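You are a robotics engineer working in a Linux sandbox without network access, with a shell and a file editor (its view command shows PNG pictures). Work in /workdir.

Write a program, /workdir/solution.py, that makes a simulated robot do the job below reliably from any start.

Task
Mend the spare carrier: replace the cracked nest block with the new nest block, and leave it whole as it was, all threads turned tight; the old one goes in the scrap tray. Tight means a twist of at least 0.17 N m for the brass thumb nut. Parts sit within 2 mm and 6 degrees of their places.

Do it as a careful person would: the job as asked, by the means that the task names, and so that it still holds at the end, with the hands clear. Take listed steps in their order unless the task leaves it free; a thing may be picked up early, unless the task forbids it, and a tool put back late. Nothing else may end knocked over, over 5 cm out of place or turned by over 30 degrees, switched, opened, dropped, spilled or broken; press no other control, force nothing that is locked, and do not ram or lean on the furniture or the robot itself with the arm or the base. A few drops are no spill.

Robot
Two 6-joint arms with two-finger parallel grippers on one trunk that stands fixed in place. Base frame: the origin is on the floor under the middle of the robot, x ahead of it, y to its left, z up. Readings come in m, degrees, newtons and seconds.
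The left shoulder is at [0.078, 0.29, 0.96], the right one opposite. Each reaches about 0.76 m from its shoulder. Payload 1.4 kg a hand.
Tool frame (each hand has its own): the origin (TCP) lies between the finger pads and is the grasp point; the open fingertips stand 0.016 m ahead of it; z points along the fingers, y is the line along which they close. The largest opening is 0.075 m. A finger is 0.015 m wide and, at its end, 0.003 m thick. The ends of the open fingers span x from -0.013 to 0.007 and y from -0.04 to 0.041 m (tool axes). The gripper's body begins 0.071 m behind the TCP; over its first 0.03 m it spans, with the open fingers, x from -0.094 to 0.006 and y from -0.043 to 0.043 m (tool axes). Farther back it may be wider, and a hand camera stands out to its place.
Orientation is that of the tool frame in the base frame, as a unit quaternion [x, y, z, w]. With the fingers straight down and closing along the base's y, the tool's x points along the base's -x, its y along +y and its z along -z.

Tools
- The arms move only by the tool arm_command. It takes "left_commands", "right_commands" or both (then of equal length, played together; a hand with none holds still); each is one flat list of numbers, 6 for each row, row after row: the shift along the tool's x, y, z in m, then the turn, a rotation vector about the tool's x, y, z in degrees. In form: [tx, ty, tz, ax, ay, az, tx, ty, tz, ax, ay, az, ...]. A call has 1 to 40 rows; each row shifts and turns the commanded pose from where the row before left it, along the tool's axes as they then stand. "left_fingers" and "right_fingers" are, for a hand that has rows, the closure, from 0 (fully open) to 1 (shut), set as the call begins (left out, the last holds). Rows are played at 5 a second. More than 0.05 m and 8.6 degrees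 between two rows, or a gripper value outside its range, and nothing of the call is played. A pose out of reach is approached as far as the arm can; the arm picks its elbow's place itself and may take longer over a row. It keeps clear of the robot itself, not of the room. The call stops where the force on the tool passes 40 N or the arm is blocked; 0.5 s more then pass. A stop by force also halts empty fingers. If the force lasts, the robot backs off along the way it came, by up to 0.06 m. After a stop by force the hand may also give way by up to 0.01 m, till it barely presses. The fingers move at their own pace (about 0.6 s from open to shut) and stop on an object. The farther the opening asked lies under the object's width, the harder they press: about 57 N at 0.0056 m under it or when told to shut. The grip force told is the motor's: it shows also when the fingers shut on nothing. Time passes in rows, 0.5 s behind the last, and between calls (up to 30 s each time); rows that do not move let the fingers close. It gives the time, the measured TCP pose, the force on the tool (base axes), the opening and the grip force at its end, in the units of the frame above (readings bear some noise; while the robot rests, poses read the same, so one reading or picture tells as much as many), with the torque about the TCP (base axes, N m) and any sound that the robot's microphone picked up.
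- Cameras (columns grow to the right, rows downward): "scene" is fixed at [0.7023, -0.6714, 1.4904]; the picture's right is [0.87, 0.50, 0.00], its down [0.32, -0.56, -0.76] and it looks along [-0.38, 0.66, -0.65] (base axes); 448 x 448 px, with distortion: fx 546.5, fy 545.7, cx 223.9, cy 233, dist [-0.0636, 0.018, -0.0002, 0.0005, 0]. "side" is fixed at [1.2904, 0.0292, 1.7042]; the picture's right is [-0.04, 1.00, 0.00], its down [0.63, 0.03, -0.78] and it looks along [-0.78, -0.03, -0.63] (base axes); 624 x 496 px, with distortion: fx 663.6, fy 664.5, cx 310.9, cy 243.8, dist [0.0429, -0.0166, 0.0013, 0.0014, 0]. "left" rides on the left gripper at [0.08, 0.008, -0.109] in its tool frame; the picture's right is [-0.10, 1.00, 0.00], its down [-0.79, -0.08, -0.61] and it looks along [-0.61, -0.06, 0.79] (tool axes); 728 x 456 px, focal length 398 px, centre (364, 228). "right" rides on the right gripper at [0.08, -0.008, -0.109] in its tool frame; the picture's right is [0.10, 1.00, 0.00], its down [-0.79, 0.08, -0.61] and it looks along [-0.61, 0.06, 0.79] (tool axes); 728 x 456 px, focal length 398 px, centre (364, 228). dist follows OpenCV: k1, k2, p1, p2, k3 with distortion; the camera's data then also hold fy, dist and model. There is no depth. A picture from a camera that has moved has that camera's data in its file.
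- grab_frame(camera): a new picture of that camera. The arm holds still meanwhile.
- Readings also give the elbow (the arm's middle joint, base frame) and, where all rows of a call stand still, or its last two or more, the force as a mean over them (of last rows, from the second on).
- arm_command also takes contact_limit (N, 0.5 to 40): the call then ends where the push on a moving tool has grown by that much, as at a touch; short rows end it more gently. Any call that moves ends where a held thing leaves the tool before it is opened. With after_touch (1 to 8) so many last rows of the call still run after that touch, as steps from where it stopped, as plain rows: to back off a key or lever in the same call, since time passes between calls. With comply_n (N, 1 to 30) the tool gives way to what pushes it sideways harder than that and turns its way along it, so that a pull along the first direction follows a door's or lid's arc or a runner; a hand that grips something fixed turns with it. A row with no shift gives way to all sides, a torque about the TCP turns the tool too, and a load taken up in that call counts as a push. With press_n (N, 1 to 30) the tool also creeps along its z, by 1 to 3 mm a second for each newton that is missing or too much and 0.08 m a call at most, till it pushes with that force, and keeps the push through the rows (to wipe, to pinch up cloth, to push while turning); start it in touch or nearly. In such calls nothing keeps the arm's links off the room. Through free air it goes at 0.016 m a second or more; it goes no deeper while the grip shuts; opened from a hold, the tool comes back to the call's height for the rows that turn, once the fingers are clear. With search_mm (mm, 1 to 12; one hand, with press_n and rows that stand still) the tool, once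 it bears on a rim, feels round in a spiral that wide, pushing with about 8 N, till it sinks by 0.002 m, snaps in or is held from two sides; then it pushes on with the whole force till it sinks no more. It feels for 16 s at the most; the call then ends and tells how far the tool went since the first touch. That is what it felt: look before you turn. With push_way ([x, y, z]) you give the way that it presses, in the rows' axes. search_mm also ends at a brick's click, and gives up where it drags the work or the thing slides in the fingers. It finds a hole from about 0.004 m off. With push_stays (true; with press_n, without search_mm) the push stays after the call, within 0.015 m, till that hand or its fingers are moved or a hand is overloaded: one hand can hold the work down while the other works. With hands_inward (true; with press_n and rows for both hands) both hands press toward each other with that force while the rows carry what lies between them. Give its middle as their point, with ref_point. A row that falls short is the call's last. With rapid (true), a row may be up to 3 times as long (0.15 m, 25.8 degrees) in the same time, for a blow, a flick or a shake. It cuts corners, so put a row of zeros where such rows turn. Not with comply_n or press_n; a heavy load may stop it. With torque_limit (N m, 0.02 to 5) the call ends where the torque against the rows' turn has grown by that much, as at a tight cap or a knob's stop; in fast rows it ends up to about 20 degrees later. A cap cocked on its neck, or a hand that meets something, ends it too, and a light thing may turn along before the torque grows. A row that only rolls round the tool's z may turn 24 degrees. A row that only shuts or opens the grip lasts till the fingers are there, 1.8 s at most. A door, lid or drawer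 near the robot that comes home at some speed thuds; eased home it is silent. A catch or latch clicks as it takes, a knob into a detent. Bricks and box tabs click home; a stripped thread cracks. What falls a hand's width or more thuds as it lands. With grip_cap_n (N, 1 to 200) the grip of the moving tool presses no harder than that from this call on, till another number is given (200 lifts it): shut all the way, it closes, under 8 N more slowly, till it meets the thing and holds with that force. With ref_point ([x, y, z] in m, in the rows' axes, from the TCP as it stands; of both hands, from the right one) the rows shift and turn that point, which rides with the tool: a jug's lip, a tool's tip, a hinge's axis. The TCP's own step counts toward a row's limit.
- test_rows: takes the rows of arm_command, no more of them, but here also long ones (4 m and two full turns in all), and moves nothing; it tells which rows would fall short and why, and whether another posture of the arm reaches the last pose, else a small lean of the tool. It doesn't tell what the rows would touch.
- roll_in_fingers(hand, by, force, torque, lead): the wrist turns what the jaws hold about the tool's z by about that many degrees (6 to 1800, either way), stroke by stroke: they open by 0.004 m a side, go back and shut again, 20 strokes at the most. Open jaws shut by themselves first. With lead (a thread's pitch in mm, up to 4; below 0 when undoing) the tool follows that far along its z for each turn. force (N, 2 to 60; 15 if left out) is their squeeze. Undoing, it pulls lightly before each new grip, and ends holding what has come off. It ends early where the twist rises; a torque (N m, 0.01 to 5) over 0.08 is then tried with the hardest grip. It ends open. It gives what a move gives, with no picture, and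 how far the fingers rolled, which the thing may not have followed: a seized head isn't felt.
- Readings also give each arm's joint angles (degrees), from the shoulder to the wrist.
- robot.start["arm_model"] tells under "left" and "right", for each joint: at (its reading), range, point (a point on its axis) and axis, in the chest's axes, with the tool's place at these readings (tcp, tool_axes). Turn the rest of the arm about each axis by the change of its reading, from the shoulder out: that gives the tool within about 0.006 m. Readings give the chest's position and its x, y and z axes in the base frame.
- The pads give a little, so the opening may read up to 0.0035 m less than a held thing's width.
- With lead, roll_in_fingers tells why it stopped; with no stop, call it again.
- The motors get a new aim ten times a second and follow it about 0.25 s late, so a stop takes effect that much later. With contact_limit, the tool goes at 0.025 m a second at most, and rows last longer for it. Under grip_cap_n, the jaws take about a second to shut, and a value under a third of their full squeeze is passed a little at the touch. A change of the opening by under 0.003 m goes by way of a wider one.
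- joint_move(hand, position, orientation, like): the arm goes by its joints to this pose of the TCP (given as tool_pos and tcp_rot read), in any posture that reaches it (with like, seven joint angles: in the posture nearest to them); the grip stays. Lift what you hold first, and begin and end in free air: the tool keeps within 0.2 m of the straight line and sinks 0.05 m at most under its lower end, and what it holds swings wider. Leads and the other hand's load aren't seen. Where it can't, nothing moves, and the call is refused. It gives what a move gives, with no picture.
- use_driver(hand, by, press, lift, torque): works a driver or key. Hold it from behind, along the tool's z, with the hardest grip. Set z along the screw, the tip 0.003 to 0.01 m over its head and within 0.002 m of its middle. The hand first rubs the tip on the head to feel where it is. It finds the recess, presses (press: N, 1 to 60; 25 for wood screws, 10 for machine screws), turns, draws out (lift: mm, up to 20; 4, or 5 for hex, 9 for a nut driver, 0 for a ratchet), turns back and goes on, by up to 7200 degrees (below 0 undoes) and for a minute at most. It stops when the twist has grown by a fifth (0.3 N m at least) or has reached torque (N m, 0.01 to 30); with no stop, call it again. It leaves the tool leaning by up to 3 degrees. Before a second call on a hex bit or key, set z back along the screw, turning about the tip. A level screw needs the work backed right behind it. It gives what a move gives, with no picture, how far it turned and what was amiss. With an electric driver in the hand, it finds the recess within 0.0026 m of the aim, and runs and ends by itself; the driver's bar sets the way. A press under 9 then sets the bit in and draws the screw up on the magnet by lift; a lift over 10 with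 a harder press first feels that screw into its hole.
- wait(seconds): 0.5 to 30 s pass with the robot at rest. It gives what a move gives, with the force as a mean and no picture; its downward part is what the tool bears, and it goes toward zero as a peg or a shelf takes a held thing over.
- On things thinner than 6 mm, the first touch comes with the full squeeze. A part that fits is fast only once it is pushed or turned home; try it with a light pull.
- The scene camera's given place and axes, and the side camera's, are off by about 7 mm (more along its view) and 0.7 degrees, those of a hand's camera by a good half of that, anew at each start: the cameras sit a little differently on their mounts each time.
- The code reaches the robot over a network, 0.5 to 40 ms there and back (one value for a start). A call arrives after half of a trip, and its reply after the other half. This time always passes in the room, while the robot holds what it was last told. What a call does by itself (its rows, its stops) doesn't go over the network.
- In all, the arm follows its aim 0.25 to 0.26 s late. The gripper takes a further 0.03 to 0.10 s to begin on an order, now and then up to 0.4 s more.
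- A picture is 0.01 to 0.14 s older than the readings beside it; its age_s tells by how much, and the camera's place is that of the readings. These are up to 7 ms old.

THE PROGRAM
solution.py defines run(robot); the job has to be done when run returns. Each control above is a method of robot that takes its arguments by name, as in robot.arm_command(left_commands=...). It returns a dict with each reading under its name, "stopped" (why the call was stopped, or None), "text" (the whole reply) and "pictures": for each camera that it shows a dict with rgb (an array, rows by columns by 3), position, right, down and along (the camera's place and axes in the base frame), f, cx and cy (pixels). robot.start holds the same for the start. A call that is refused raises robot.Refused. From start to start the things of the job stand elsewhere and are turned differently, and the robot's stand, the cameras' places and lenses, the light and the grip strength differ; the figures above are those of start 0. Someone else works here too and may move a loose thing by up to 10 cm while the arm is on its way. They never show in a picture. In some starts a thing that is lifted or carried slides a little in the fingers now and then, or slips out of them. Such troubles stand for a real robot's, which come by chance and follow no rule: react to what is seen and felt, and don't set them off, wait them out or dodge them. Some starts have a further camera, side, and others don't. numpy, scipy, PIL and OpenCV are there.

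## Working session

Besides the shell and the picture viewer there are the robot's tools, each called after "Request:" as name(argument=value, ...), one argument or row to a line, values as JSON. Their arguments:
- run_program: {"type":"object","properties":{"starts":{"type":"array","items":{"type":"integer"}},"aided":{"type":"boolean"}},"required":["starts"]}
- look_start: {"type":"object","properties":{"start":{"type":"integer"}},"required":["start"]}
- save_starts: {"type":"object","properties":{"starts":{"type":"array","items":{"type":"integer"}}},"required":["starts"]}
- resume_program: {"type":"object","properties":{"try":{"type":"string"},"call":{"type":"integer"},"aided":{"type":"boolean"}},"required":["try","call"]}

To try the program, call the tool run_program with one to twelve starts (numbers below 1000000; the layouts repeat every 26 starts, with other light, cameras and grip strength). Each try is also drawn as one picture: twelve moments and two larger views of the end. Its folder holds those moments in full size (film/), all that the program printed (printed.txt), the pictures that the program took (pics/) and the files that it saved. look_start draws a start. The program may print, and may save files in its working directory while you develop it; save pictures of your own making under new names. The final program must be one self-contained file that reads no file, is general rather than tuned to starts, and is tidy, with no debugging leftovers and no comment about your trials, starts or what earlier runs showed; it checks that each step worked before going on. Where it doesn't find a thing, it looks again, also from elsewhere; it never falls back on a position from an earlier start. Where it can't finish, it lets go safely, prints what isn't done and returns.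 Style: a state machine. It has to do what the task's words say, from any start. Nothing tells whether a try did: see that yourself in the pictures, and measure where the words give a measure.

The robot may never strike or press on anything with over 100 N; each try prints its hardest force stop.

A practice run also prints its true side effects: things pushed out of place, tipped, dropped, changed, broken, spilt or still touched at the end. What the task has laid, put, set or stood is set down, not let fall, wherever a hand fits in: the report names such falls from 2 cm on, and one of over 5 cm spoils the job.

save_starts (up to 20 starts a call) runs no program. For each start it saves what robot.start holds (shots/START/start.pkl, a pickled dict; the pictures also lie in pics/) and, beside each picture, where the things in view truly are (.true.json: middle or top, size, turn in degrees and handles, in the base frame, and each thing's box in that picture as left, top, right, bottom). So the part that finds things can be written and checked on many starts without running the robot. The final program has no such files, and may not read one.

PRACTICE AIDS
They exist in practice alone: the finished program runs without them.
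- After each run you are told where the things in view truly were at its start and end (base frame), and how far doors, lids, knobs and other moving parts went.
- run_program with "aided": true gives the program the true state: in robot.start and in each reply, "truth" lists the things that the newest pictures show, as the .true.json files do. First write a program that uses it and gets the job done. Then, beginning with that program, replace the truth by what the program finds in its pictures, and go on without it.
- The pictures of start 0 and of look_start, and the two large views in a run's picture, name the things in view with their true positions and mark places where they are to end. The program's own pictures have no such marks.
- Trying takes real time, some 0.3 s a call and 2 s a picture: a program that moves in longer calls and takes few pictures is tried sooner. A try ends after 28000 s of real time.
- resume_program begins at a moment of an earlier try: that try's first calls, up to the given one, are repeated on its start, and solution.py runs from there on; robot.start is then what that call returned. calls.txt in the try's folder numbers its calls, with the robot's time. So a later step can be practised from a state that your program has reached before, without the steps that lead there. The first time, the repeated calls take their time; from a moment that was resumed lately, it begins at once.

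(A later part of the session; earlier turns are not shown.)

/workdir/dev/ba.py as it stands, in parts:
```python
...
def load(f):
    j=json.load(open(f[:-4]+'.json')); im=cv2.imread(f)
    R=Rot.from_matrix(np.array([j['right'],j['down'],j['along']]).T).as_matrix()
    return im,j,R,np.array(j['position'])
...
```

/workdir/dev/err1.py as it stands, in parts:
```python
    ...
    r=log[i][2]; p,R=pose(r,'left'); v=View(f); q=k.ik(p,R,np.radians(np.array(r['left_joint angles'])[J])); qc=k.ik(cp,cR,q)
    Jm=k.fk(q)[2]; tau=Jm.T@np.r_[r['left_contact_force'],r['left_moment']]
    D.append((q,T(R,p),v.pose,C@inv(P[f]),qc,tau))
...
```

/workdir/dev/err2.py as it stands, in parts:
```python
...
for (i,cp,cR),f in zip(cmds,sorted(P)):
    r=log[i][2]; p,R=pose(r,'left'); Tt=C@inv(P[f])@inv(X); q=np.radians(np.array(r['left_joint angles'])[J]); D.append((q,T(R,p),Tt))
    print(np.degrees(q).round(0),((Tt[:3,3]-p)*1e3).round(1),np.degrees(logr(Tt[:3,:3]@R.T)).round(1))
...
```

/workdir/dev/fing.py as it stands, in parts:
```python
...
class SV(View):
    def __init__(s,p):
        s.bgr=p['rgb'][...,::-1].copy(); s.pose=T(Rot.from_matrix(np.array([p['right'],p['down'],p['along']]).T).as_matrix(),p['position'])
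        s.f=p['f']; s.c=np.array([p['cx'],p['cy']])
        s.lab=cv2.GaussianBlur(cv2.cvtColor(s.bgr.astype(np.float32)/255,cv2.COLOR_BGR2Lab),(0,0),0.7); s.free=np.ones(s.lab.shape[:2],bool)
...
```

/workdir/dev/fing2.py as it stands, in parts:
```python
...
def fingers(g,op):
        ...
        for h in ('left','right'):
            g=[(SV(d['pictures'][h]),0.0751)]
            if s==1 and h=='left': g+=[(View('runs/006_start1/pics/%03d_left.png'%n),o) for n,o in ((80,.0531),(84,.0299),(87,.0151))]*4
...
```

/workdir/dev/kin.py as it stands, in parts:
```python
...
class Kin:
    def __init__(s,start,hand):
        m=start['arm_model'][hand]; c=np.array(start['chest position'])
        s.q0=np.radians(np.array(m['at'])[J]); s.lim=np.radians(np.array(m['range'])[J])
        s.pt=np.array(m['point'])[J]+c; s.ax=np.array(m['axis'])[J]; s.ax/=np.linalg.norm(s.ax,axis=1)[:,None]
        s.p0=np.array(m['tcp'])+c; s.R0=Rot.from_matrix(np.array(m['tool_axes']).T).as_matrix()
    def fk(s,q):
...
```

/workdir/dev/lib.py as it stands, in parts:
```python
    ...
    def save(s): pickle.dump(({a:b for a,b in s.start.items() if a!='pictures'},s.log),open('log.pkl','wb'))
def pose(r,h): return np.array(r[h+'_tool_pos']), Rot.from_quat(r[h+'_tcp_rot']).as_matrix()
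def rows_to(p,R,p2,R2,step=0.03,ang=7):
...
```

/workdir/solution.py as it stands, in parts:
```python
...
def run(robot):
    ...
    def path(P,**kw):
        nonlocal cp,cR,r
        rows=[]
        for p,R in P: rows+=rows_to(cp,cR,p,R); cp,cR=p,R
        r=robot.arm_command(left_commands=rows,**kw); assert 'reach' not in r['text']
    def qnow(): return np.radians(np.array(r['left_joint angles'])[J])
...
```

View /workdir/dev/m.png

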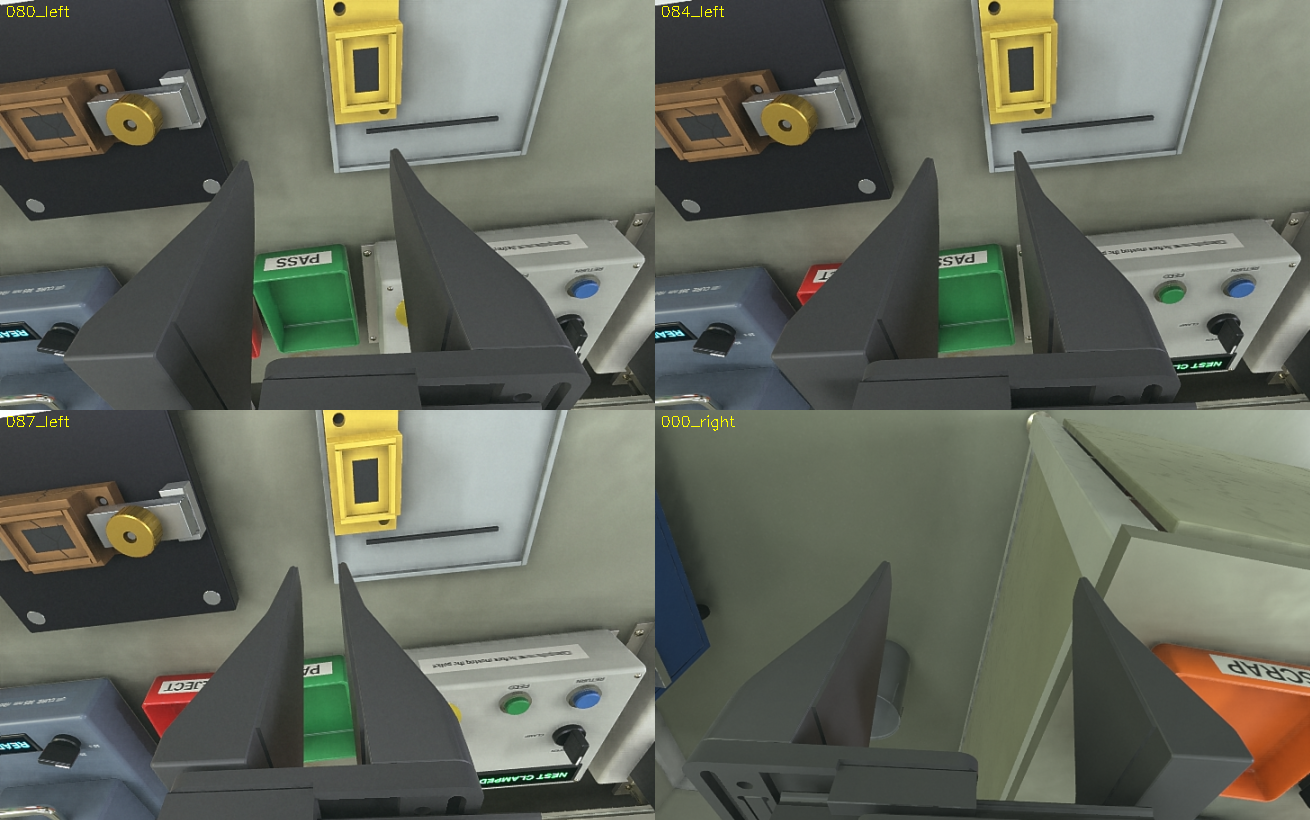

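```bash
mkdir -p /workdir/dev && cd /workdir/dev && cat > core.py <<'E'
import cv2
import numpy as np
from scipy.spatial.transform import Rotation

MM = 0.001
TABLE = 0.800
PLATE = TABLE + 0.022
inv = np.linalg.inv


class Trouble(Exception):
    """A step has not worked; the message says what was seen or felt."""


# ---------------------------------------------------------------- poses

def rotation(vector):
    return cv2.Rodrigues(np.asarray(vector, float))[0]


def rotation_vector(matrix):
    return Rotation.from_matrix(matrix).as_rotvec()


def frame(turn, place):
    pose = np.eye(4)
    pose[:3, :3], pose[:3, 3] = turn, place
    return pose


def at(x=0.0, y=0.0, z=0.0, yaw=0.0, pitch=0.0, roll=0.0):
    """A pose from millimetres and degrees."""
    turn = Rotation.from_euler('ZYX', [yaw, pitch, roll], degrees=True).as_matrix()
    return frame(turn, np.array([x, y, z], float) * MM)


def twist(step):
    """A pose from a shift and a rotation vector."""
    return frame(rotation(step[3:]), step[:3])


def untwist(pose):
    return np.r_[pose[:3, 3], rotation_vector(pose[:3, :3])]


def nudged(pose, step):
    """The pose shifted and turned about its own origin, in the outer axes."""
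    return frame(rotation(step[3:]) @ pose[:3, :3], pose[:3, 3] + step[:3])


def gap(pose, goal):
    """The step that nudges pose into goal."""
    return np.r_[goal[:3, 3] - pose[:3, 3], rotation_vector(goal[:3, :3] @ pose[:3, :3].T)]


def apply(pose, points):
    return np.asarray(points) @ pose[:3, :3].T + pose[:3, 3]


def heading(pose):
    return np.degrees(np.arctan2(pose[1, 0], pose[0, 0]))


def wrap(angle, period=360.0):
    return (angle + period / 2) % period - period / 2


def spread(shift, lift, tilt, yaw):
    """Standard deviations of a pose, from millimetres and degrees."""
    return np.r_[np.array([shift, shift, lift]) * MM, np.radians([tilt, tilt, yaw])]


# ---------------------------------------------------------------- outlines of the things

class Outline:
    """Edge points of a thing, and the solids that hide what lies behind it (given in mm)."""

    def __init__(self):
        self.points, self.tangents, self.bright = (np.zeros((0, 3)) for _ in range(3))
        self.boxes, self.discs = [], []

    def add(self, points, tangents, bright):
        self.points = np.vstack([self.points, points * MM])
        self.tangents = np.vstack([self.tangents, np.broadcast_to(tangents, points.shape)])
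        self.bright = np.vstack([self.bright, np.broadcast_to(bright, points.shape)])

    def line(self, a, b, bright=(0, 0, 0), step=2.5):
        a, b = np.array(a, float), np.array(b, float)
        length = np.linalg.norm(b - a)
        count = max(1, round(length / step))
        self.add(a + np.outer((np.arange(count) + 0.5) / count, b - a), (b - a) / length, bright)

    def rect(self, x0, x1, y0, y1, z, inside=0, step=2.5):
        """inside: 1 where the inside is the brighter, -1 where it is the darker."""
        self.line((x0, y0, z), (x0, y1, z), (inside, 0, 0), step)
        self.line((x1, y0, z), (x1, y1, z), (-inside, 0, 0), step)
        self.line((x0, y0, z), (x1, y0, z), (0, inside, 0), step)
        self.line((x0, y1, z), (x1, y1, z), (0, -inside, 0), step)

    def circle(self, x, y, z, radius, inside=0, count=16):
        angles = np.arange(count) * 2 * np.pi / count
        out = np.c_[np.cos(angles), np.sin(angles), np.zeros(count)]
        self.add(np.array([x, y, z]) + radius * out, np.cross([0, 0, 1], out), -inside * out)

    def box(self, x0, x1, y0, y1, z0, z1):
        self.boxes.append(np.sort(np.array([(x0, y0, z0), (x1, y1, z1)]) * MM, axis=0))

    def disc(self, x, y, z0, z1, radius):
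        self.discs.append(np.array([x, y, z0, z1, radius]) * MM)

    def hides(self, points, eye, skin=0.0002):
        rays = eye - points
        rays[np.abs(rays) < 1e-9] = 1e-9
        hidden = np.zeros(len(points), bool)
        for low, high in self.boxes:
            a, b = (low + skin - points) / rays, (high - skin - points) / rays
            hidden |= np.maximum(a, b).min(1) > np.minimum(a, b).max(1).clip(0)
        for x, y, z0, z1, radius in self.discs:
            offset = points[:, :2] - (x, y)
            square, mixed = (rays[:, :2] ** 2).sum(1), (offset * rays[:, :2]).sum(1)
            root = np.sqrt((mixed ** 2 - square * ((offset ** 2).sum(1) - (radius - skin) ** 2)).clip(0))
            a, b = (z0 + skin - points[:, 2]) / rays[:, 2], (z1 - skin - points[:, 2]) / rays[:, 2]
            enter = np.maximum((-mixed - root) / square, np.minimum(a, b)).clip(0)
            hidden |= np.minimum((-mixed + root) / square, np.maximum(a, b)) > enter
        return hidden


STUD = 52.0
STRAP_FOOT, STRAP_TOP, NUT_HEIGHT = 10.0, 22.0, 14.0
PINS = ((-12, 30), (12, -30))


def carrier_outline():
    """Origin: the middle of the plate's top; y runs along the straps; the label is at -x."""
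    shape = Outline()
    shape.rect(-79.7, 79.7, -79.7, 79.7, -1.2, -1, 4)
    shape.box(-79, 79, -79, 79, -16, -1.2)
    shape.rect(-70.6, -57.4, -32.15, 32.15, 0.1, 1)
    for end in (-1, 1):
        shape.box(-15, 15, 66 * end, 79 * end, 0, 10)
        for side in (-1, 1):
            shape.circle(66 * side, 66 * end, 0.3, 6, 1, 20)
            shape.box(12 * side, 15 * side, 66 * end, 79 * end, 0, 14)
    return shape


def block_outline():
    """Origin: the middle of the block's foot; y runs along it."""
    shape = Outline()
    shape.rect(-20, 20, -37, 37, 0, 1)
    shape.box(-20, 20, -37, 37, 0, 10)
    shape.rect(-20, 20, -22, 22, 24)
    shape.box(-20, 20, -22, 22, 9, 24)
    shape.rect(-15.9, 15.9, -21.9, 21.9, 28)
    shape.rect(-13.5, 13.5, -19.5, 19.5, 28)
    shape.rect(-7, 7, -12, 12, 24.1, -1, 2)
    for end, (x, y) in zip((1, -1), PINS):
        shape.line((-20, 37 * end, 10), (20, 37 * end, 10))
        shape.circle(x, y, 10, 3.3, -1, 12)
        shape.box(13.5 * end, 15.9 * end, -21.9, 21.9, 23, 28)
        shape.box(-15.9, 15.9, 19.5 * end, 21.9 * end, 23, 28)
        for side in (-1, 1):
            shape.line((20 * side, 22 * end, 10), (20 * side, 37 * end, 10))
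    return shape


def strap_outline():
    """Origin: the middle of the strap's underside, on the stud; y runs along it."""
    shape = Outline()
    shape.rect(-10, 10, -26, 26, 12, 0, 1.5)
    shape.box(-10, 10, -26, 26, 0, 12)
    return shape


def nut_outline():
    """Origin: the middle of the nut's underside."""
    shape = Outline()
    shape.circle(0, 0, 13.3, 12, 0, 48)
    shape.circle(0, 0, 14, 3.3, -1, 16)
    shape.disc(0, 0, 0, 13.3, 12)
    return shape


CARRIER, BLOCK, STRAP, NUT = carrier_outline(), block_outline(), strap_outline(), nut_outline()
FINGERTIP = 14.5


def finger_corners(opening, side):
    """Tip (inner, outer), kink, shoulder, the tip's far corner, and the pad's far end, in tool axes."""
    corners = np.array([(6.1, -0.2, 15.2), (6.1, 2.73, 15.2), (6.39, 7.42, -12.08),
                        (6.13, 21.46, -45), (-8.22, -0.2, 13.5), (-45.9, 1.84, -30)])
    return (corners + (0, opening / 2, 0)) * (1, side, 1)


def finger_outline(opening):
    shape = Outline()
    for side in (-1, 1):
        corners = finger_corners(opening, side)
        for a, b, step in ((0, 1, 1), (1, 2, 2), (2, 3, 2.2), (0, 4, 3), (4, 5, 3)):
            shape.line(corners[a], corners[b], step=step)
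    return shape


# ---------------------------------------------------------------- pictures

class View:
    """A picture with its camera's pose; outlines are searched for and fitted in it."""

    def __init__(self, picture):
        self.rgb = np.ascontiguousarray(picture['rgb'], np.uint8)
        axes = np.array([picture['right'], picture['down'], picture['along']]).T
        self.pose = frame(Rotation.from_matrix(axes).as_matrix(), picture['position'])
        self.focal = np.array([picture['f'], picture.get('fy', picture['f'])])
        self.centre = np.array([picture['cx'], picture['cy']])
        if picture.get('dist') is not None:
            lens = np.array([[self.focal[0], 0, self.centre[0]], [0, self.focal[1], self.centre[1]], [0, 0, 1]])
            self.rgb = cv2.undistort(self.rgb, lens, np.array(picture['dist'], float))
        self.lab = cv2.GaussianBlur(cv2.cvtColor(self.rgb.astype(np.float32) / 255, cv2.COLOR_RGB2Lab), (0, 0), 0.7)
        self.free = np.zeros(self.rgb.shape[:2], np.uint8)
        self.free[3:-3, 3:-3] = 1
        self.edge_maps = {}

    def project(self, points):
        """Pixels of points that are given in the camera's axes."""
        return points[..., :2] / points[..., 2:].clip(0.01) * self.focal + self.centre

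    def cells(self, pixels):
        rows, columns = self.free.shape
        whole = np.rint(pixels).astype(int)
        return whole[..., 1].clip(0, rows - 1), whole[..., 0].clip(0, columns - 1)

    def mask_fingers(self, mount, opening):
        cover = np.zeros_like(self.free)
        cover[380:] = 1
        for side in (-1, 1):
            corners = self.project(apply(inv(mount), finger_corners(opening, side) * MM))
            tip, outer, kink, shoulder, far, end = corners
            polygon = [far, tip, outer, kink, shoulder, 3 * shoulder - 2 * kink, 3 * end - 2 * far]
            cv2.fillPoly(cover, [np.rint(polygon).astype(np.int32)], 1)
        self.free[cv2.dilate(cover, np.ones((9, 9), np.uint8)) > 0] = 0

    def unhidden(self, shape, pose, others):
        clear = np.ones(len(shape.points), bool)
        for solid, place in [(shape, pose), *others]:
            back = inv(place)
            clear &= ~solid.hides(apply(back @ pose, shape.points), apply(back, self.pose[:3, 3]))
        return clear

    def normals(self, shape, pose, chosen):
        """Pixels of the chosen edge points, their normals, and the side that should be the brighter."""
        local = inv(self.pose) @ pose
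        points = shape.points[chosen]
        pixels = self.project(apply(local, points))
        along = self.project(apply(local, points + 1e-4 * shape.tangents[chosen])) - pixels
        normals = along[:, ::-1] * (-1, 1) / (np.linalg.norm(along, axis=1, keepdims=True) + 1e-12)
        brighter = self.project(apply(local, points + 1e-4 * shape.bright[chosen])) - pixels
        return pixels, normals, np.sign((brighter * normals).sum(1))

    def edges(self, blur):
        """For each of eight directions: how much of an edge lies across it near each pixel."""
        if blur not in self.edge_maps:
            dx, dy = cv2.Sobel(self.lab, -1, 1, 0) / 8, cv2.Sobel(self.lab, -1, 0, 1) / 8
            angles = np.arange(8) * np.pi / 8
            across = np.array([np.linalg.norm(dx * np.cos(a) + dy * np.sin(a), axis=2) for a in angles], np.float32)
            clean = (across - 1.5 * np.roll(across, 4, axis=0) - 0.2).clip(0)
            round_kernel = cv2.getStructuringElement(cv2.MORPH_ELLIPSE, (2 * blur - 1,) * 2)
            maps = [cv2.GaussianBlur(cv2.dilate(e / (e + 1.5), round_kernel), (0, 0), 0.7 * blur) for e in clean]
            maps = np.array(maps)
            self.edge_maps[blur] = (maps - 0.6 * maps.mean(0) - 0.05) * self.free
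        return self.edge_maps[blur]

    def search(self, shape, poses, reach=0.0, step=1.5, blur=2, others=(), keep=1):
        """The best matches among the poses, each also shifted by up to reach (mm) along its x and y."""
        line = np.arange(-int(reach / step), int(reach / step) + 1) * step * MM
        shifts = np.array([(x, y, 0) for x in line for y in line])
        maps, found = self.edges(blur), []
        for pose in poses:
            chosen = self.unhidden(shape, pose, others)
            normals = self.normals(shape, pose, chosen)[1]
            channel = np.rint(np.arctan2(normals[:, 1], normals[:, 0]) * 8 / np.pi).astype(int) % 8
            local = inv(self.pose) @ pose
            points = apply(local, shape.points[chosen])[None] + (shifts @ local[:3, :3].T)[:, None]
            scores = maps[(channel, *self.cells(self.project(points.astype(np.float32))))].sum(1)
            found.append((scores.max(), pose @ frame(np.eye(3), shifts[scores.argmax()])))
        return [pose for _, pose in sorted(found, key=lambda item: -item[0])[:keep]]

    def nearest_edges(self, pixels, normals, brighter, radius):
        """How far along its normal each point's edge lies (pixels), and how distinct that edge is."""
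        steps = np.arange(-radius - 1, radius + 1.01, 0.5)
        profile = 0
        for aside in (-1.5, 0, 1.5):
            grid = (pixels + aside * normals[:, ::-1] * (-1, 1))[:, None] + steps[:, None] * normals[:, None]
            profile = profile + cv2.remap(self.lab, grid.astype(np.float32), None, cv2.INTER_LINEAR) / 3
        change = profile[:, 2:] - profile[:, :-2]
        size = np.linalg.norm(change, axis=2) * (change[..., 0] * brighter[:, None] >= 0)
        before, middle, after, steps = size[:, :-2], size[:, 1:-1], size[:, 2:], steps[2:-2]
        strength = middle / (middle + 4) * ((middle >= before) & (middle > after) & (middle > 1))
        best = np.arange(len(size)), (strength * np.exp(-0.5 * (steps / (0.8 * radius)) ** 2)).argmax(1)
        bend = np.minimum(before[best] - 2 * middle[best] + after[best], -1e-6)
        return steps[best[1]] + (0.25 * (before[best] - after[best]) / bend).clip(-0.25, 0.25), strength[best]

    def fit(self, shape, pose, sigma, radii=(6, 4, 3, 2, 2), others=(), prior=None):
        """Fits the outline to the picture's edges, held near the prior pose by sigma.

        Gives the pose, the share of the visible outline that lies on edges, and its number of points."""
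        back = inv(pose if prior is None else prior)
        for radius in radii:
            chosen = self.unhidden(shape, pose, others)
            chosen &= self.free[self.cells(self.project(apply(inv(self.pose) @ pose, shape.points)))] > 0
            if chosen.sum() < 8:
                return pose, 0.0, 0
            pixels, normals, brighter = self.normals(shape, pose, chosen)
            offsets, weights = self.nearest_edges(pixels, normals, brighter, radius)
            targets, own = pixels + offsets[:, None] * normals, shape.points[chosen]
            for turn in range(6):
                local = inv(self.pose) @ pose
                points = apply(local, own)
                miss = ((targets - self.project(points)) * normals).sum(1)
                slope = np.c_[normals, -(normals * points[:, :2]).sum(1) / points[:, 2]]
                slope = (slope * self.focal[0] / points[:, 2:]) @ local[:3, :3]
                slope = np.c_[slope, np.cross(own, slope)]
                trust = weights / (1 + (miss / max(0.6, 0.5 * radius * 0.7 ** turn)) ** 2) ** 2
                normal = slope.T @ (slope * trust[:, None]) + np.diag(sigma ** -2.0)
                pose = pose @ twist(np.linalg.solve(normal, slope.T @ (trust * miss) - untwist(back @ pose) / sigma ** 2))
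        return pose, float(((np.abs(miss) < 0.9) & (weights > 0.25)).mean()), int(chosen.sum())


# ---------------------------------------------------------------- an arm

class Chain:
    """The kinematics of the six moving joints."""
    JOINTS = [0, 1, 3, 4, 5, 6]

    def __init__(self, start, hand):
        model, chest = start['arm_model'][hand], frame(np.array(start['chest axes']).T, start['chest position'])
        self.zero = np.radians(model['at'])[self.JOINTS]
        self.limits = np.radians(model['range'])[self.JOINTS]
        self.points = apply(chest, model['point'])[self.JOINTS]
        axes = (np.array(model['axis']) @ chest[:3, :3].T)[self.JOINTS]
        self.axes = axes / np.linalg.norm(axes, axis=1, keepdims=True)
        tool = chest @ frame(np.array(model['tool_axes']).T, model['tcp'])
        self.tool = frame(Rotation.from_matrix(tool[:3, :3]).as_matrix(), tool[:3, 3])

    def forward(self, joints):
        """The tool's pose and its Jacobian."""
        moved, points, axes = np.eye(4), np.zeros((6, 3)), np.zeros((6, 3))
        for i, (point, axis) in enumerate(zip(self.points, self.axes)):
            points[i], axes[i] = apply(moved, point), moved[:3, :3] @ axis
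            turn = rotation(axis * (joints[i] - self.zero[i]))
            moved = moved @ frame(turn, point - turn @ point)
        pose = moved @ self.tool
        return pose, np.vstack([np.cross(axes, pose[:3, 3] - points).T, axes.T])

    def solve(self, goal, joints):
        for _ in range(40):
            pose, jacobian = self.forward(joints)
            miss = gap(pose, goal)
            if np.abs(miss).max() < 1e-5:
                return joints
            step = np.linalg.solve(jacobian.T @ jacobian + 1e-5 * np.eye(6), jacobian.T @ miss)
            joints = joints + step * min(1, 0.3 / np.abs(step).max())
        return None


class Arm:
    """Moves a hand to true poses: allows for the joints' friction and for the error of their readings."""
    FRICTION = np.radians([0.3, 1.5, 0.6, 0.5, 0.6, 0.5])
    SMALLEST = np.radians([0.08, 0.7, 0.2, 0.12, 0.12, 0.4])
    JOINT_ERROR = np.radians([1.2, 1.2, 1.2, 1.5, 1.5, 2.0])
    LOOSE_ERROR = spread(2.5, 2.5, 0.4, 0.4)

    def __init__(self, robot, hand):
        self.robot, self.hand = robot, hand
        self.chain = Chain(robot.start, hand)
        self.lag = np.array([-self.FRICTION, self.FRICTION])
        self.errors = np.zeros(15)
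        self.doubt = np.diag(np.r_[self.JOINT_ERROR, self.LOOSE_ERROR, np.ones(3)] ** 2)
        self.note(robot.start)
        self.command, self.last_look = self.read, self.joints
        self.mount = inv(self.read) @ View(robot.start['pictures'][hand]).pose
        self.nominal_mount = self.mount

    def note(self, reply):
        self.reply = reply
        self.read = frame(Rotation.from_quat(reply[self.hand + '_tcp_rot']).as_matrix(), reply[self.hand + '_tool_pos'])
        rough = np.radians(reply[self.hand + '_joint angles'])[Chain.JOINTS]
        fine = self.chain.solve(self.read, rough)
        self.joints = rough if fine is None else fine
        self.opening = reply[self.hand + '_opening'] / MM
        self.force = np.array(reply[self.hand + '_contact_force'])
        self.moment = np.array(reply[self.hand + '_moment'])

    def correction(self, joints):
        return self.chain.forward(joints)[1] @ self.errors[:6] + self.errors[6:12]

    @property
    def pose(self):
        return nudged(self.read, self.correction(self.joints))

    def joints_for(self, goal, near):
        """The joint readings at which the tool truly stands at the goal, or None."""
        for _ in range(2):
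            near = self.chain.solve(nudged(goal, -self.correction(near)), near)
            if near is None:
                break
        return near

    def learn(self, carrier, seen, moved):
        """Kalman update of the reading errors from the carrier as seen; gives the carrier's level pose."""
        keep = np.exp(-np.linalg.norm((self.joints - self.last_look) * (1, 1, 1, 1, 1, 0.3)) / 2 - 0.02)
        self.last_look = self.joints
        before = self.pose
        in_tool = inv(before) @ seen
        fade = np.r_[np.ones(6), np.full(6, keep), np.ones(3)]
        noise = np.r_[np.zeros(6), self.LOOSE_ERROR ** 2 * (1 - keep ** 2), np.full(3, 1.0 if moved else 1e-9)]
        self.errors[12:] = 0
        self.errors, self.doubt = self.errors * fade, self.doubt * np.outer(fade, fade) + np.diag(noise)
        gain = None
        for _ in range(3):
            tool = self.pose
            seen = tool @ in_tool
            level = nudged(carrier, np.r_[self.errors[12:14], 0, 0, 0, self.errors[14]])
            if gain is None:
                lever = np.eye(6)
                lever[:3, 3:] = np.cross(np.eye(3), seen[:3, 3] - tool[:3, 3]).T
                slope = np.c_[lever @ self.chain.forward(self.joints)[1], lever, -np.eye(6)[:, [0, 1, 5]]]
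                total = slope @ self.doubt @ slope.T + np.diag(spread(0.1, 0.2, 0.15, 0.1) ** 2)
                gain, first = self.doubt @ slope.T @ inv(total), self.errors
                self.doubt = self.doubt - gain @ slope @ self.doubt
            self.errors = first + gain @ (gap(seen, level) + slope @ (self.errors - first))
        return nudged(carrier, np.r_[self.errors[12:14], 0, 0, 0, self.errors[14]])

    def look(self):
        view = View(self.robot.grab_frame(camera=self.hand)['pictures'][self.hand])
        view.pose = self.pose @ self.mount
        view.mask_fingers(self.mount, self.opening)
        return view

    def calibrate(self):
        """Finds where the camera truly sits on the hand, from the outline of the fingers."""
        view = View(self.robot.grab_frame(camera=self.hand)['pictures'][self.hand])
        shape = finger_outline(self.opening)
        shape.points, shape.tangents = (apply(inv(self.nominal_mount), shape.points),
                                        shape.tangents @ self.nominal_mount[:3, :3])
        view.pose = np.eye(4)
        starts = view.search(shape, [at(z=z) for z in np.arange(-15, 15.1, 1.5)], 9, 0.6, 1, keep=3)
        fits = [view.fit(shape, start, spread(3, 5, 0.3, 0.3), (4, 3, 2, 2), prior=np.eye(4)) for start in starts]
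        shift, share, _ = max(fits, key=lambda fit: fit[1])
        self.mount = self.nominal_mount @ inv(shift)
        return share

    def send(self, commands, **options):
        """Plays one row for each commanded pose."""
        rows, last = [], self.command
        for command in commands:
            whole, origin = gap(last, command), last
            parts = int(max(np.linalg.norm(whole[:3]) / 0.045, np.linalg.norm(whole[3:]) / np.radians(8.3))) + 1
            for part in range(parts):
                pose = nudged(origin, whole * (part + 1) / parts)
                step = untwist(inv(last) @ pose)
                rows.append((np.r_[step[:3], np.degrees(step[3:])], pose))
                last = pose
        for first in range(0, len(rows), 40):
            batch = rows[first:first + 40]
            options[self.hand + '_commands'] = [float(value) for row, _ in batch for value in row]
            self.note(self.robot.arm_command(**options))
            self.command = batch[-1][1]
            if self.reply['stopped'] or 'out of reach' in self.reply['text']:
                self.command = self.read
                return False
        return True

    def lead(self):
        """How far the commanded joints are ahead of the read ones."""
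        commanded = self.chain.solve(self.command, self.joints)
        return np.zeros(6) if commanded is None else commanded - self.joints

    def move(self, *goals, pace=20.0, swing=7.0, **options):
        """Goes straight through the goals, by at most pace (mm) and swing (degrees) a row."""
        joints, lead, last, commands = self.joints, self.lead(), self.pose, []
        for goal in goals:
            whole = gap(last, goal)
            parts = int(max(np.linalg.norm(whole[:3]) / MM / pace, np.degrees(np.linalg.norm(whole[3:])) / swing)) + 1
            for part in range(parts):
                after = self.joints_for(nudged(last, whole * (part + 1) / parts), joints)
                if after is None:
                    raise Trouble('a pose is out of reach of the %s arm' % self.hand)
                lead = np.clip(lead + 4 * (after - joints), self.lag[0], self.lag[1])
                joints = after
                commands.append(self.chain.forward(joints + lead)[0])
            last = goal
        return self.send(commands, **options)

    def miss(self, goal):
        return gap(self.pose, goal)

    def settle(self, goal, within=1.0, height=1.5, tries=6):
        """Works the tool to the goal in free air, with those joints that have far enough to go."""
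        weights = np.array([1, 1, 0.7, 0.04, 0.04, 0.06])
        for _ in range(tries + 1):
            miss = self.miss(goal)
            if np.linalg.norm(miss[:2]) < within * MM and abs(miss[2]) < height * MM \
                    and np.linalg.norm(miss[3:]) < np.radians(1.5 * within):
                return True
            if _ == tries:
                return False
            before, jacobian = self.joints, self.chain.forward(self.joints)[1] * weights[:, None]
            used = np.ones(6, bool)
            while True:
                step = np.zeros(6)
                step[used] = np.linalg.lstsq(jacobian[:, used], miss * weights, rcond=None)[0]
                worth = np.where(used, np.abs(step) / self.SMALLEST, np.inf)
                if worth.min() >= 1 or used.sum() == 1:
                    break
                used[worth.argmin()] = False
            way, middle = ((step > 0).astype(int), np.arange(6)), self.lag.mean(0)
            rest = np.clip(self.lead(), middle - self.FRICTION / 2, middle + self.FRICTION / 2)
            if not self.send([self.chain.forward(before + np.where(used, step + self.lag[way], rest))[0]]):
                return False
            self.lag[way] += used * 0.5 * np.clip(before + step - self.joints, -0.008, 0.008)

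    def jaws(self, opening, force=200.0):
        """Sets the fingers to an opening (mm), pressing with at most that force."""
        closure = float(np.clip(1 - opening / 75.0, 0, 1))
        self.send([self.command], grip_cap_n=force, **{self.hand + '_fingers': closure})


def grip_pose(x, y, z, yaw, pitch=0.0, roll=0.0):
    """The tool with the middle of its fingertips at a point (mm), fingers down, the camera toward -x at yaw 0.

    With a pitch the fingers point away from the camera's side."""
    return at(x, y, z, yaw, -pitch, roll) @ at(pitch=180) @ at(1.0, 0, -FINGERTIP)
E
cat > dbg.py <<'E'
import sys,pickle
sys.path.append('/workdir/dev')
import numpy as np, cv2
np.set_printoptions(suppress=True,linewidth=200,precision=2)
def draw(view,things,s=1.5,name=None):
    from core import apply,inv
    im=cv2.resize(view.rgb[...,::-1],None,fx=s,fy=s,interpolation=cv2.INTER_CUBIC)
    cols=[(0,255,0),(255,0,255),(0,0,255),(255,255,0),(255,128,0),(0,255,255),(255,255,255)]
    for i,(sh,P) in enumerate(things):
        ok=view.unhidden(sh,P,[t for j,t in enumerate(things) if j!=i]); px=view.project(apply(inv(view.pose)@P,sh.points)); ok&=view.free[view.cells(px)]>0
        for p in px[ok]: cv2.circle(im,tuple(np.round(((p+.5)*s-.5)*16).astype(int).tolist()),12,cols[i%7],-1,cv2.LINE_AA,4)
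    if name: cv2.imwrite(name,im)
    return im
def mm(v): return (np.r_[v[:3]*1e3,np.degrees(v[3:])]).round(1)
E
cd /workdir; cat > dev/t.py <<'E'
import sys; sys.path.append('/workdir/dev')
from core import *; from dbg import *; import time
class Fake:
    def __init__(s,d): s.start=d
    def grab_frame(s,camera): return s.start
out=[]
for s in range(40):
    d=pickle.load(open(f'shots/{s}/start.pkl','rb')); o=[]
    for h in ('left','right'):
        t=time.time(); a=Arm(Fake(d),h); sh=a.calibrate(); o.append((round(sh,2),mm(untwist(inv(a.nominal_mount)@a.mount))))
    print(s,*o[0],*o[1],round(time.time()-t,2))
E
python3 dev/t.py
```

```text
0 0.94 [-1.4 -0.8  3.   0.1  0.   0.2] 0.94 [ 3.9 -4.5  0.7  0.1 -0.  -0. ] 0.2
1 0.85 [ 3.1  0.6 11.2 -0.2 -0.  -0.5] 0.96 [ 0.6  2.6 -3.1 -0.3  0.1  0.1] 0.2
2 0.96 [ 1.5  4.1 -5.2 -0.1  0.   0.1] 0.97 [-1.3 -0.2  2.3 -0.3 -0.   0.2] 0.2
3 0.97 [-0.  -4.1 -5.3  0.2  0.  -0. ] 0.96 [-2.5 -0.5  2.2  0.2 -0.   0.2] 0.19
4 0.95 [ 0.1 -6.1 -1.5  0.  -0.  -0.2] 0.96 [-0.5  1.   0.4  0.1  0.  -0.1] 0.19
5 0.87 [ 0.9  1.3  1.5 -0.2  0.1 -0.1] 0.96 [-2.2 -1.4 -3.3  0.1  0.   0.1] 0.22
6 0.94 [ 2.4 -0.3 11.5  0.1  0.2  0.1] 0.97 [-0.8  1.1  1.3 -0.2  0.1  0.2] 0.18
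7 0.96 [-1.  -0.4  2.4 -0.1  0.   0. ] 0.96 [-0.7 -5.6  0.4  0.1 -0.   0.1] 0.18
8 0.95 [ 2.7 -1.6 -0.8  0.1 -0.  -0.3] 0.94 [ 2.   2.6 -1.8 -0.3  0.3  0.4] 0.19
9 0.89 [ 0.2 -1.4  5.  -0.   0.1  0.2] 0.95 [ 2.3  0.3 -2.8  0.1  0.3  0.2] 0.19
10 0.94 [-1.5  3.2  3.7  0.1 -0.   0.1] 0.96 [-0.4  0.3  8.6  0.   0.1 -0. ] 0.18
11 0.95 [ 0.9  0.7 -5.9  0.2  0.1  0. ] 0.92 [ 2.8 -1.   3.1  0.3  0.1 -0.1] 0.21
12 0.91 [ 0.7  3.  -3.4 -0.   0.   0.2] 0.9 [-4.7  0.   7.6 -0.2 -0.   0.3] 0.21
13 0.96 [ 3.8  0.7 -0.5  0.1  0.  -0.2] 0.95 [ 0.7  5.  -3.  -0.   0.  -0. ] 0.21
14 0.95 [-0.7 -6.3 -0.1  0.  -0.   0.1] 0.95 [ 1.   2.7 -1.1  0.  -0.1 -0.1] 0.2
15 0.9 [ 1.4 -3.6  1.8  0.   0.1 -0.1] 0.96 [-2.5  0.7 -3.7  0.2  0.1  0.2] 0.2
16 0.94 [-1.6 -2.7  8.4 -0.  -0.1 -0. ] 0.96 [-1.4 -0.4  3.4  0.   0.1  0.2] 0.2
17 0.95 [-4.9 -0.7  4.4 -0.1 -0.   0.3] 0.9 [ 4.5 -0.2  7.7 -0.3  0.2  0.2] 0.21
18 0.94 [-5.   1.3  0.4  0.2 -0.1 -0. ] 0.89 [-1.2  1.5  4.7 -0.   0.1  0.3] 0.2
19 0.97 [-0.5  0.1  0.6 -0.1  0.1  0.2] 0.95 [-0.1  0.9  2.7 -0.1  0.1  0.1] 0.2
20 0.94 [ 1.   0.7  1.3 -0.   0.  -0.1] 0.88 [-1.5  3.8  2.2  0.2  0.1  0.4] 0.2
21 0.91 [-4.9 -0.6 -2.9  0.   0.   0.3] 0.98 [-4.3  2.4 -2.9 -0.  -0.2 -0.1] 0.2
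22 0.95 [ 1.9 -0.9 -3.8 -0.1  0.1  0.3] 0.98 [ 0.8 -1.  -7.7  0.   0.  -0. ] 0.2
23 0.95 [ 1.2  1.6  4.6 -0.1  0.1  0.1] 0.94 [-1.6  1.1  3.   0.  -0.1  0. ] 0.21
24 0.98 [ 0.2  0.1  0.3 -0.1  0.1  0.1] 0.96 [ 2.3 -0.9 -3.2 -0.   0.1 -0.1] 0.2
25 0.97 [-1.1  1.7 -8.2  0.1  0.1  0.4] 0.93 [-1.2  5.3 -0.9 -0.1 -0.  -0.1] 0.2
26 0.96 [ 2.6  2.5  6.2 -0.3  0.3  0.3] 0.96 [ 5.5  1.3 -3.3 -0.1  0.  -0.2] 0.19
27 0.92 [-1.  -0.7 -0.2  0.2  0.1  0.1] 0.96 [ -0.3   2.4 -11.   -0.2  -0.   -0.2] 0.2
28 0.93 [ 4.1 -4.6  2.1  0.   0.2 -0.1] 0.93 [ 5.7 -0.7  0.1  0.1  0.2  0. ] 0.2
29 0.95 [-2.5  0.9 -2.8 -0.   0.   0.2] 0.97 [-3.  -0.2 -6.6  0.1 -0.   0.2] 0.2
30 0.96 [-0.9 -1.1 -4.   0.1 -0.1 -0.2] 0.93 [6.  4.6 6.6 0.1 0.3 0.1] 0.19
31 0.93 [-3.4 -2.3 -1.8  0.3 -0.1  0. ] 0.89 [ 1.8 -1.4 -4.9  0.2 -0.  -0.1] 0.22
32 0.96 [ 2.3  0.6 -4.4 -0.1  0.3  0.3] 0.95 [-4.9 -3.3 -5.2  0.2 -0.1  0. ] 0.19
33 0.93 [ 1.3  2.  -0.4  0.2  0.  -0.2] 0.96 [-1.9  1.  -0.8 -0.2 -0.   0. ] 0.2
34 0.93 [-1.3 -0.1  1.6 -0.2 -0.  -0.1] 0.95 [ 1.5 -2.5  8.7  0.1  0.2  0.2] 0.19
35 0.89 [ 3.8  2.5  1.4  0.1  0.  -0.2] 0.91 [ 0.7 -2.6  2.3  0.1 -0.1 -0.3] 0.2
36 0.96 [-3.   1.3 -1.5  0.1 -0.2 -0.1] 0.93 [-3.5  2.3 -0.3 -0.2  0.1  0.4] 0.19
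37 0.97 [  3.1   0.3 -11.2  -0.1   0.   -0.1] 0.91 [ 0.5 -6.3 -2.4 -0.1  0.1  0.3] 0.19
38 0.96 [-2.2 -1.8  2.8 -0.1 -0.1 -0. ] 0.95 [ 0.7  0.5 -8.   0.2  0.  -0.1] 0.19
39 0.93 [1.  1.1 6.  0.1 0.1 0.3] 0.95 [-2.5 -0.9  2.7  0.2 -0.1  0. ] 0.2
```

```bash
cd /workdir; cat > dev/exp.py <<'E'
from core import *; from dbg import *
def merged(parts):
    s=Outline()
    for sh,P in parts: s.add(apply(P,sh.points)/MM,sh.tangents@P[:3,:3].T,sh.bright@P[:3,:3].T)
    return s
class W:
    def __init__(s,robot,hand='left'):
        s.robot=robot; s.arms={h:Arm(robot,h) for h in ('left','right')}; s.a=s.arms[hand]; s.n=0
        T={t['name']:t for t in robot.start['truth']}; s.T=T
        c=T['spare carrier']['centre']; s.C=frame(np.eye(3),(c[0],c[1],PLATE))@at(yaw=T['spare carrier']['yaw']+90)
        s.parts={'block':(BLOCK,np.eye(4))}
        for e in (1,-1): s.parts['strap',e]=(STRAP,at(0,e*STUD,10)); s.parts['nut',e]=(NUT,at(0,e*STUD,22))
        s.loose=set(); s.first=True
    def see(s,moved=False,reach=6,save=True):
        a=s.a; v=a.look(); firm=[(CARRIER,np.eye(4))]+[p for k,p in s.parts.items() if k not in s.loose]
        sh=merged(firm); allp=[(CARRIER,np.eye(4))]+list(s.parts.values())
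        sh.solids=allp
        sh.hides=lambda pts,eye: np.any([o.hides(apply(inv(P),pts),apply(inv(P),eye)) for o,P in allp],axis=0)
        if s.first: st=v.search(sh,[s.C@at(z=z,yaw=y) for y in range(-9,10,3) for z in (-15,-5,5,15)],36,2,3,keep=3); sg=spread(20,15,4,5); rad=(12,8,5,3,2,2)
        else: st=v.search(sh,[s.C@at(z=z,yaw=y) for y in (range(-45,46,3) if moved else (0,)) for z in (-3,3)],30 if moved else 8,1.5,2,keep=2); sg=spread(10,5,1.5,3); rad=(7,5,3,2,2)
        P,share,n=max([v.fit(sh,p,sg,rad) for p in st],key=lambda f:f[1]*f[2])
        s.n+=1; tool=a.pose; inn=gap(s.C,P); rel=inv(v.pose)@P
        if moved or s.first: s.C=frame(at(yaw=heading(P))[:3,:3],(P[0,3],P[1,3],PLATE))
        s.C=a.learn(s.C,P,moved or s.first); s.first=False
        v.pose=s.C@inv(rel)
        print('see',s.n,round(share,2),n,'innov',mm(inn),'C',(s.C[:2,3]*1e3).round(1),round(heading(s.C),1),'tool',mm(untwist(inv(s.C)@a.pose@at(-1,0,FINGERTIP)))[:3])
        s.v=v
        for k in s.loose:
            o,Q=s.parts[k]; others=[(o2,s.C@Q2) for k2,(o2,Q2) in s.parts.items() if k2!=k]
            if k[0]=='nut':
                st=v.search(o,[s.C@at(0,k[1]*STUD,z) for z in np.arange(21,36,.5)],others=others)[0]
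                Q,sh_,n=v.fit(o,st,spread(.15,3,.1,.01),(3,2,2),others)
            else:
                st=v.search(o,[s.C@at(0,k[1]*STUD,z,y) for z in (10,12,14,16) for y in range(-90,90,3)],others=others)[0]
                Q,sh_,n=v.fit(o,st,spread(.5,3,2,5),(3,2,2),others)
            if n>15: s.parts[k]=(o,inv(s.C)@Q)
            print('   ',k,mm(untwist(inv(s.C)@Q)),round(sh_,2),n)
        if save: draw(v,[(CARRIER,s.C)]+[(o,s.C@Q) for o,Q in s.parts.values()],1.5,'v%02d.png'%s.n)
        return v
    def st(s,tag=''):
        a=s.a; print(tag,'t',a.reply['clock'],'tip',mm(untwist(inv(s.C)@a.pose@at(-1,0,FINGERTIP)))[:3],'q',np.degrees(a.joints).round(1),'op',round(a.opening,1),a.reply[a.hand+'_finger_force'],'F',a.force,'M',a.moment,a.reply['stopped'])
E
cat > solution.py <<'E'
import sys; sys.path.append('/workdir/dev')
from exp import *
def run(robot):
    w=W(robot); a=w.a; r=w.arms['right']
    r.note(robot.joint_move(hand='right',position=[0.25,-0.5,1.02],orientation=list(Rotation.from_matrix(grip_pose(0,0,0,-30)[:3,:3]).as_quat())));print(r.reply['text'])
    print(a.calibrate())
    a.move(w.C@grip_pose(20,0,90,-30)); w.st(); w.see()
    for yaw in (30,-90,-40):
        a.move(w.C@grip_pose(0,52,55,yaw)); w.st(); w.see()
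    a.jaws(40)
    g=w.C@grip_pose(0,52,42,-40); a.move(g); w.st(); a.settle(g); w.st(); w.see()
    g=w.C@grip_pose(0,52,26,-40); a.move(g,pace=5); w.st(); a.settle(g); w.st(); w.loose.add(('nut',1)); w.see()
    for i in range(3):
        a.note(robot.roll_in_fingers(hand='left',by=-180,force=30,lead=-1.0)); print(a.reply['text'][:600]); w.st(); w.see(True)
E
```

```text
(no output)
```

Request:
run_program(
  starts=[1],
  aided=true,
)

```text
start 1: the program ran to its end; ended at 161 s after 27 calls; force stops 0; side effects: pl base is still touched; picture: runs/010_start1/film.png
truly, at the start (base frame, m): new nest block middle [0.364, 0.239, 0.819], turned 179.0 degrees; strap clamp middle [0.368, 0.112, 0.838], turned -90.0 degrees; strap clamp middle [0.368, 0.008, 0.838], turned -90.0 degrees; brass thumb nut middle [0.368, 0.112, 0.851], turned -90.0 degrees; brass thumb nut middle [0.368, 0.008, 0.851], turned -90.0 degrees; cracked nest block middle [0.368, 0.06, 0.836], turned -90.0 degrees; scrap tray top [0.368, -0.15, 0.804], turned -90.0 degrees; scrap tray middle [0.368, -0.15, 0.816], turned -90.0 degrees; spare carrier middle [0.368, 0.06, 0.828], turned -90.0 degrees; spare part tray middle [0.382, 0.284, 0.804], turned -91.0 degrees; timer dial middle [0.544, -0.03, 0.859], turned to -60.0 degrees (shut -60.0, open 60.0); emergency stop button middle [0.56, 0.278, 0.881], slid to 0.0 (shut 0.0, open 0.007); start button middle [0.542, -0.125, 0.853], slid to -0.0 (shut 0.0, open 0.003); feed button middle [0.544, 0.345, 0.855], slid to -0.0 (shut 0.0, open 0.003); green pass box middle [0.58, 0.175, 0.817], turned -88.0 degrees; return button middle [0.544, 0.398, 0.855], slid to -0.0 (shut 0.0, open 0.003)
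truly, at the end (base frame, m): new nest block middle [0.364, 0.239, 0.819], turned 179.0 degrees; strap clamp middle [0.369, 0.112, 0.838], turned -92.0 degrees; strap clamp middle [0.368, 0.008, 0.838], turned -91.0 degrees; brass thumb nut middle [0.369, 0.112, 0.851], turned 20.0 degrees; brass thumb nut middle [0.368, 0.008, 0.851], turned -91.0 degrees; cracked nest block middle [0.369, 0.06, 0.836], turned -91.0 degrees; scrap tray top [0.368, -0.15, 0.804], turned -90.0 degrees; spare carrier middle [0.369, 0.06, 0.828], turned -91.0 degrees; spare part tray middle [0.382, 0.284, 0.804], turned -91.0 degrees; red reject box middle [0.584, 0.075, 0.817], turned -93.0 degrees; green pass box middle [0.58, 0.175, 0.817], turned -88.0 degrees; timer dial middle [0.544, -0.03, 0.859], turned to -60.0 degrees (shut -60.0, open 60.0); emergency stop button middle [0.56, 0.278, 0.881], slid to 0.0 (shut 0.0, open 0.007); scrap tray middle [0.368, -0.15, 0.816], turned -90.0 degrees; feed button middle [0.544, 0.345, 0.855], slid to -0.0 (shut 0.0, open 0.003); start button middle [0.542, -0.125, 0.853], slid to -0.0 (shut 0.0, open 0.003)
truly, parts that move: timer dial turns from -60 (shut) to 60 (open) degrees: -60 at the start, -60 to -60 on the way, -60 at the end; emergency stop button slides from 0 (shut) to 7 (open) mm: 0 at the start, 0 to 0 on the way, 0 at the end; start button slides from 0 (shut) to 3 (open) mm: -0 at the start, -0 to -0 on the way, -0 at the end; feed button slides from 0 (shut) to 3 (open) mm: -0 at the start, -0 to -0 on the way, -0 at the end; return button slides from 0 (shut) to 3 (open) mm: -0 at the start, -0 to -0 on the way, -0 at the end
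 [24.2, 23.9, 0.0, 106.1, 51.6, 88.3, 106.7]
left_elbow: [0.1759, 0.248, 1.2012]
right_tool_pos: [0.2519, -0.5051, 1.0165]
right_tcp_rot: [0.264, 0.964, -0.004, -0.006]
right_contact_force: [0.1, -0.3, -0.3]
right_moment: [-0.02, -0.03, 0.02]
right_opening: 0.0751
right_finger_force: 0.1
right_joint angles: [-44.3, 12.1, 0.0, 83.0, 85.3, 90.7, -13.7]
right_elbow: [0.1
 t 71.8 tip [ 1.  51.5 12.7] q [ 24.2  23.9 106.   51.6  88.3 106.6] op 23.2 26.7 F [ 4.6 -1.2  0. ] M [-0.13 -0.17 -0.07] the arm has no room for the strokes
see 7 0.86 333 innov [ 0.9 -0.1 -0.1  0.1 -0.2 -0.3] C [367.4  65. ] -0.1 tool [-0.1 51.6 12.8]
    ('nut', 1) [ 0.  52.  22.3 -0.   0.   0. ] 0.93 41
clock: 101.4
left_tool_pos: [0.3705, 0.1118, 0.8401]
left_tcp_rot: [0.726, -0.688, 0.005, 0.019]
left_contact_force: [0.9, -0.9, 2.0]
left_moment: [0.12, 0.05, -0.11]
left_opening: 0.029
left_finger_force: 29.1
left_joint angles: [24.0, 22.6, 0.0, 110.8, 46.8, 87.8, 117.1]
left_elbow: [0.1709, 0.2509, 1.2039]
right_tool_pos: [0.2519, -0.5051, 1.0165]
right_tcp_rot: [0.264, 0.964, -0.004, -0.006]
right_contact_force: [-0.6, 0.2, 0.2]
right_moment: [-0.03, 0.01, -0.02]
right_opening: 0.0751
right_finger_force: 0.0
right_joint angles: [-44.3, 12.1, 0.0, 83.0, 85.3, 90.7, -13.7]
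right_elbow: [0.11
 t 101.4 tip [ 1.3 53.3  1.9] q [ 24.   22.7 110.8  46.7  87.8 117.1] op 29.0 29.1 F [ 0.9 -0.9  2. ] M [ 0.12  0.05 -0.11] the arm has no room for the strokes
see 8 0.84 327 innov [ 0.9  1.5 -0.5 -0.1  0.1  0.3] C [368.4  66.4] 0.2 tool [ 0.7 51.8  2.4]
    ('nut', 1) [-0.  52.  22.4 -0.  -0.  -0. ] 0.94 50
clock: 160.7
left_tool_pos: [0.371, 0.1141, 0.8393]
left_tcp_rot: [0.731, -0.682, 0.0, 0.024]
left_contact_force: [0.6, 0.3, 1.1]
left_moment: [0.03, 0.0, -0.04]
left_opening: 0.0299
left_finger_force: 29.0
left_joint angles: [23.5, 23.1, 0.0, 110.3, 47.6, 87.4, 117.4]
left_elbow: [0.1732, 0.2509, 1.2029]
right_tool_pos: [0.2519, -0.5051, 1.0165]
right_tcp_rot: [0.264, 0.964, -0.004, -0.006]
right_contact_force: [-0.3, 0.4, 0.8]
right_moment: [-0.01, 0.04, 0.0]
right_opening: 0.0751
right_finger_force: 0.1
right_joint angles: [-44.3, 12.1, 0.0, 82.9, 85.3, 90.7, -13.7]
right_elbow: [0.1141, -0
 t 160.7 tip [ 0.9 54.1  1.7] q [ 23.5  23.1 110.4  47.4  87.4 117.4] op 29.9 29.0 F [0.6 0.3 1.1] M [ 0.03  0.   -0.04] the arm has no room for the strokes
see 9 0.84 325 innov [ 0.1 -0.2 -0.2  0.1 -0.  -0.4] C [368.4  66.2] -0.2 tool [ 0.5 54.2  1.8]
    ('nut', 1) [-0.  52.  22.4 -0.  -0.  -0. ] 1.0 50
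```

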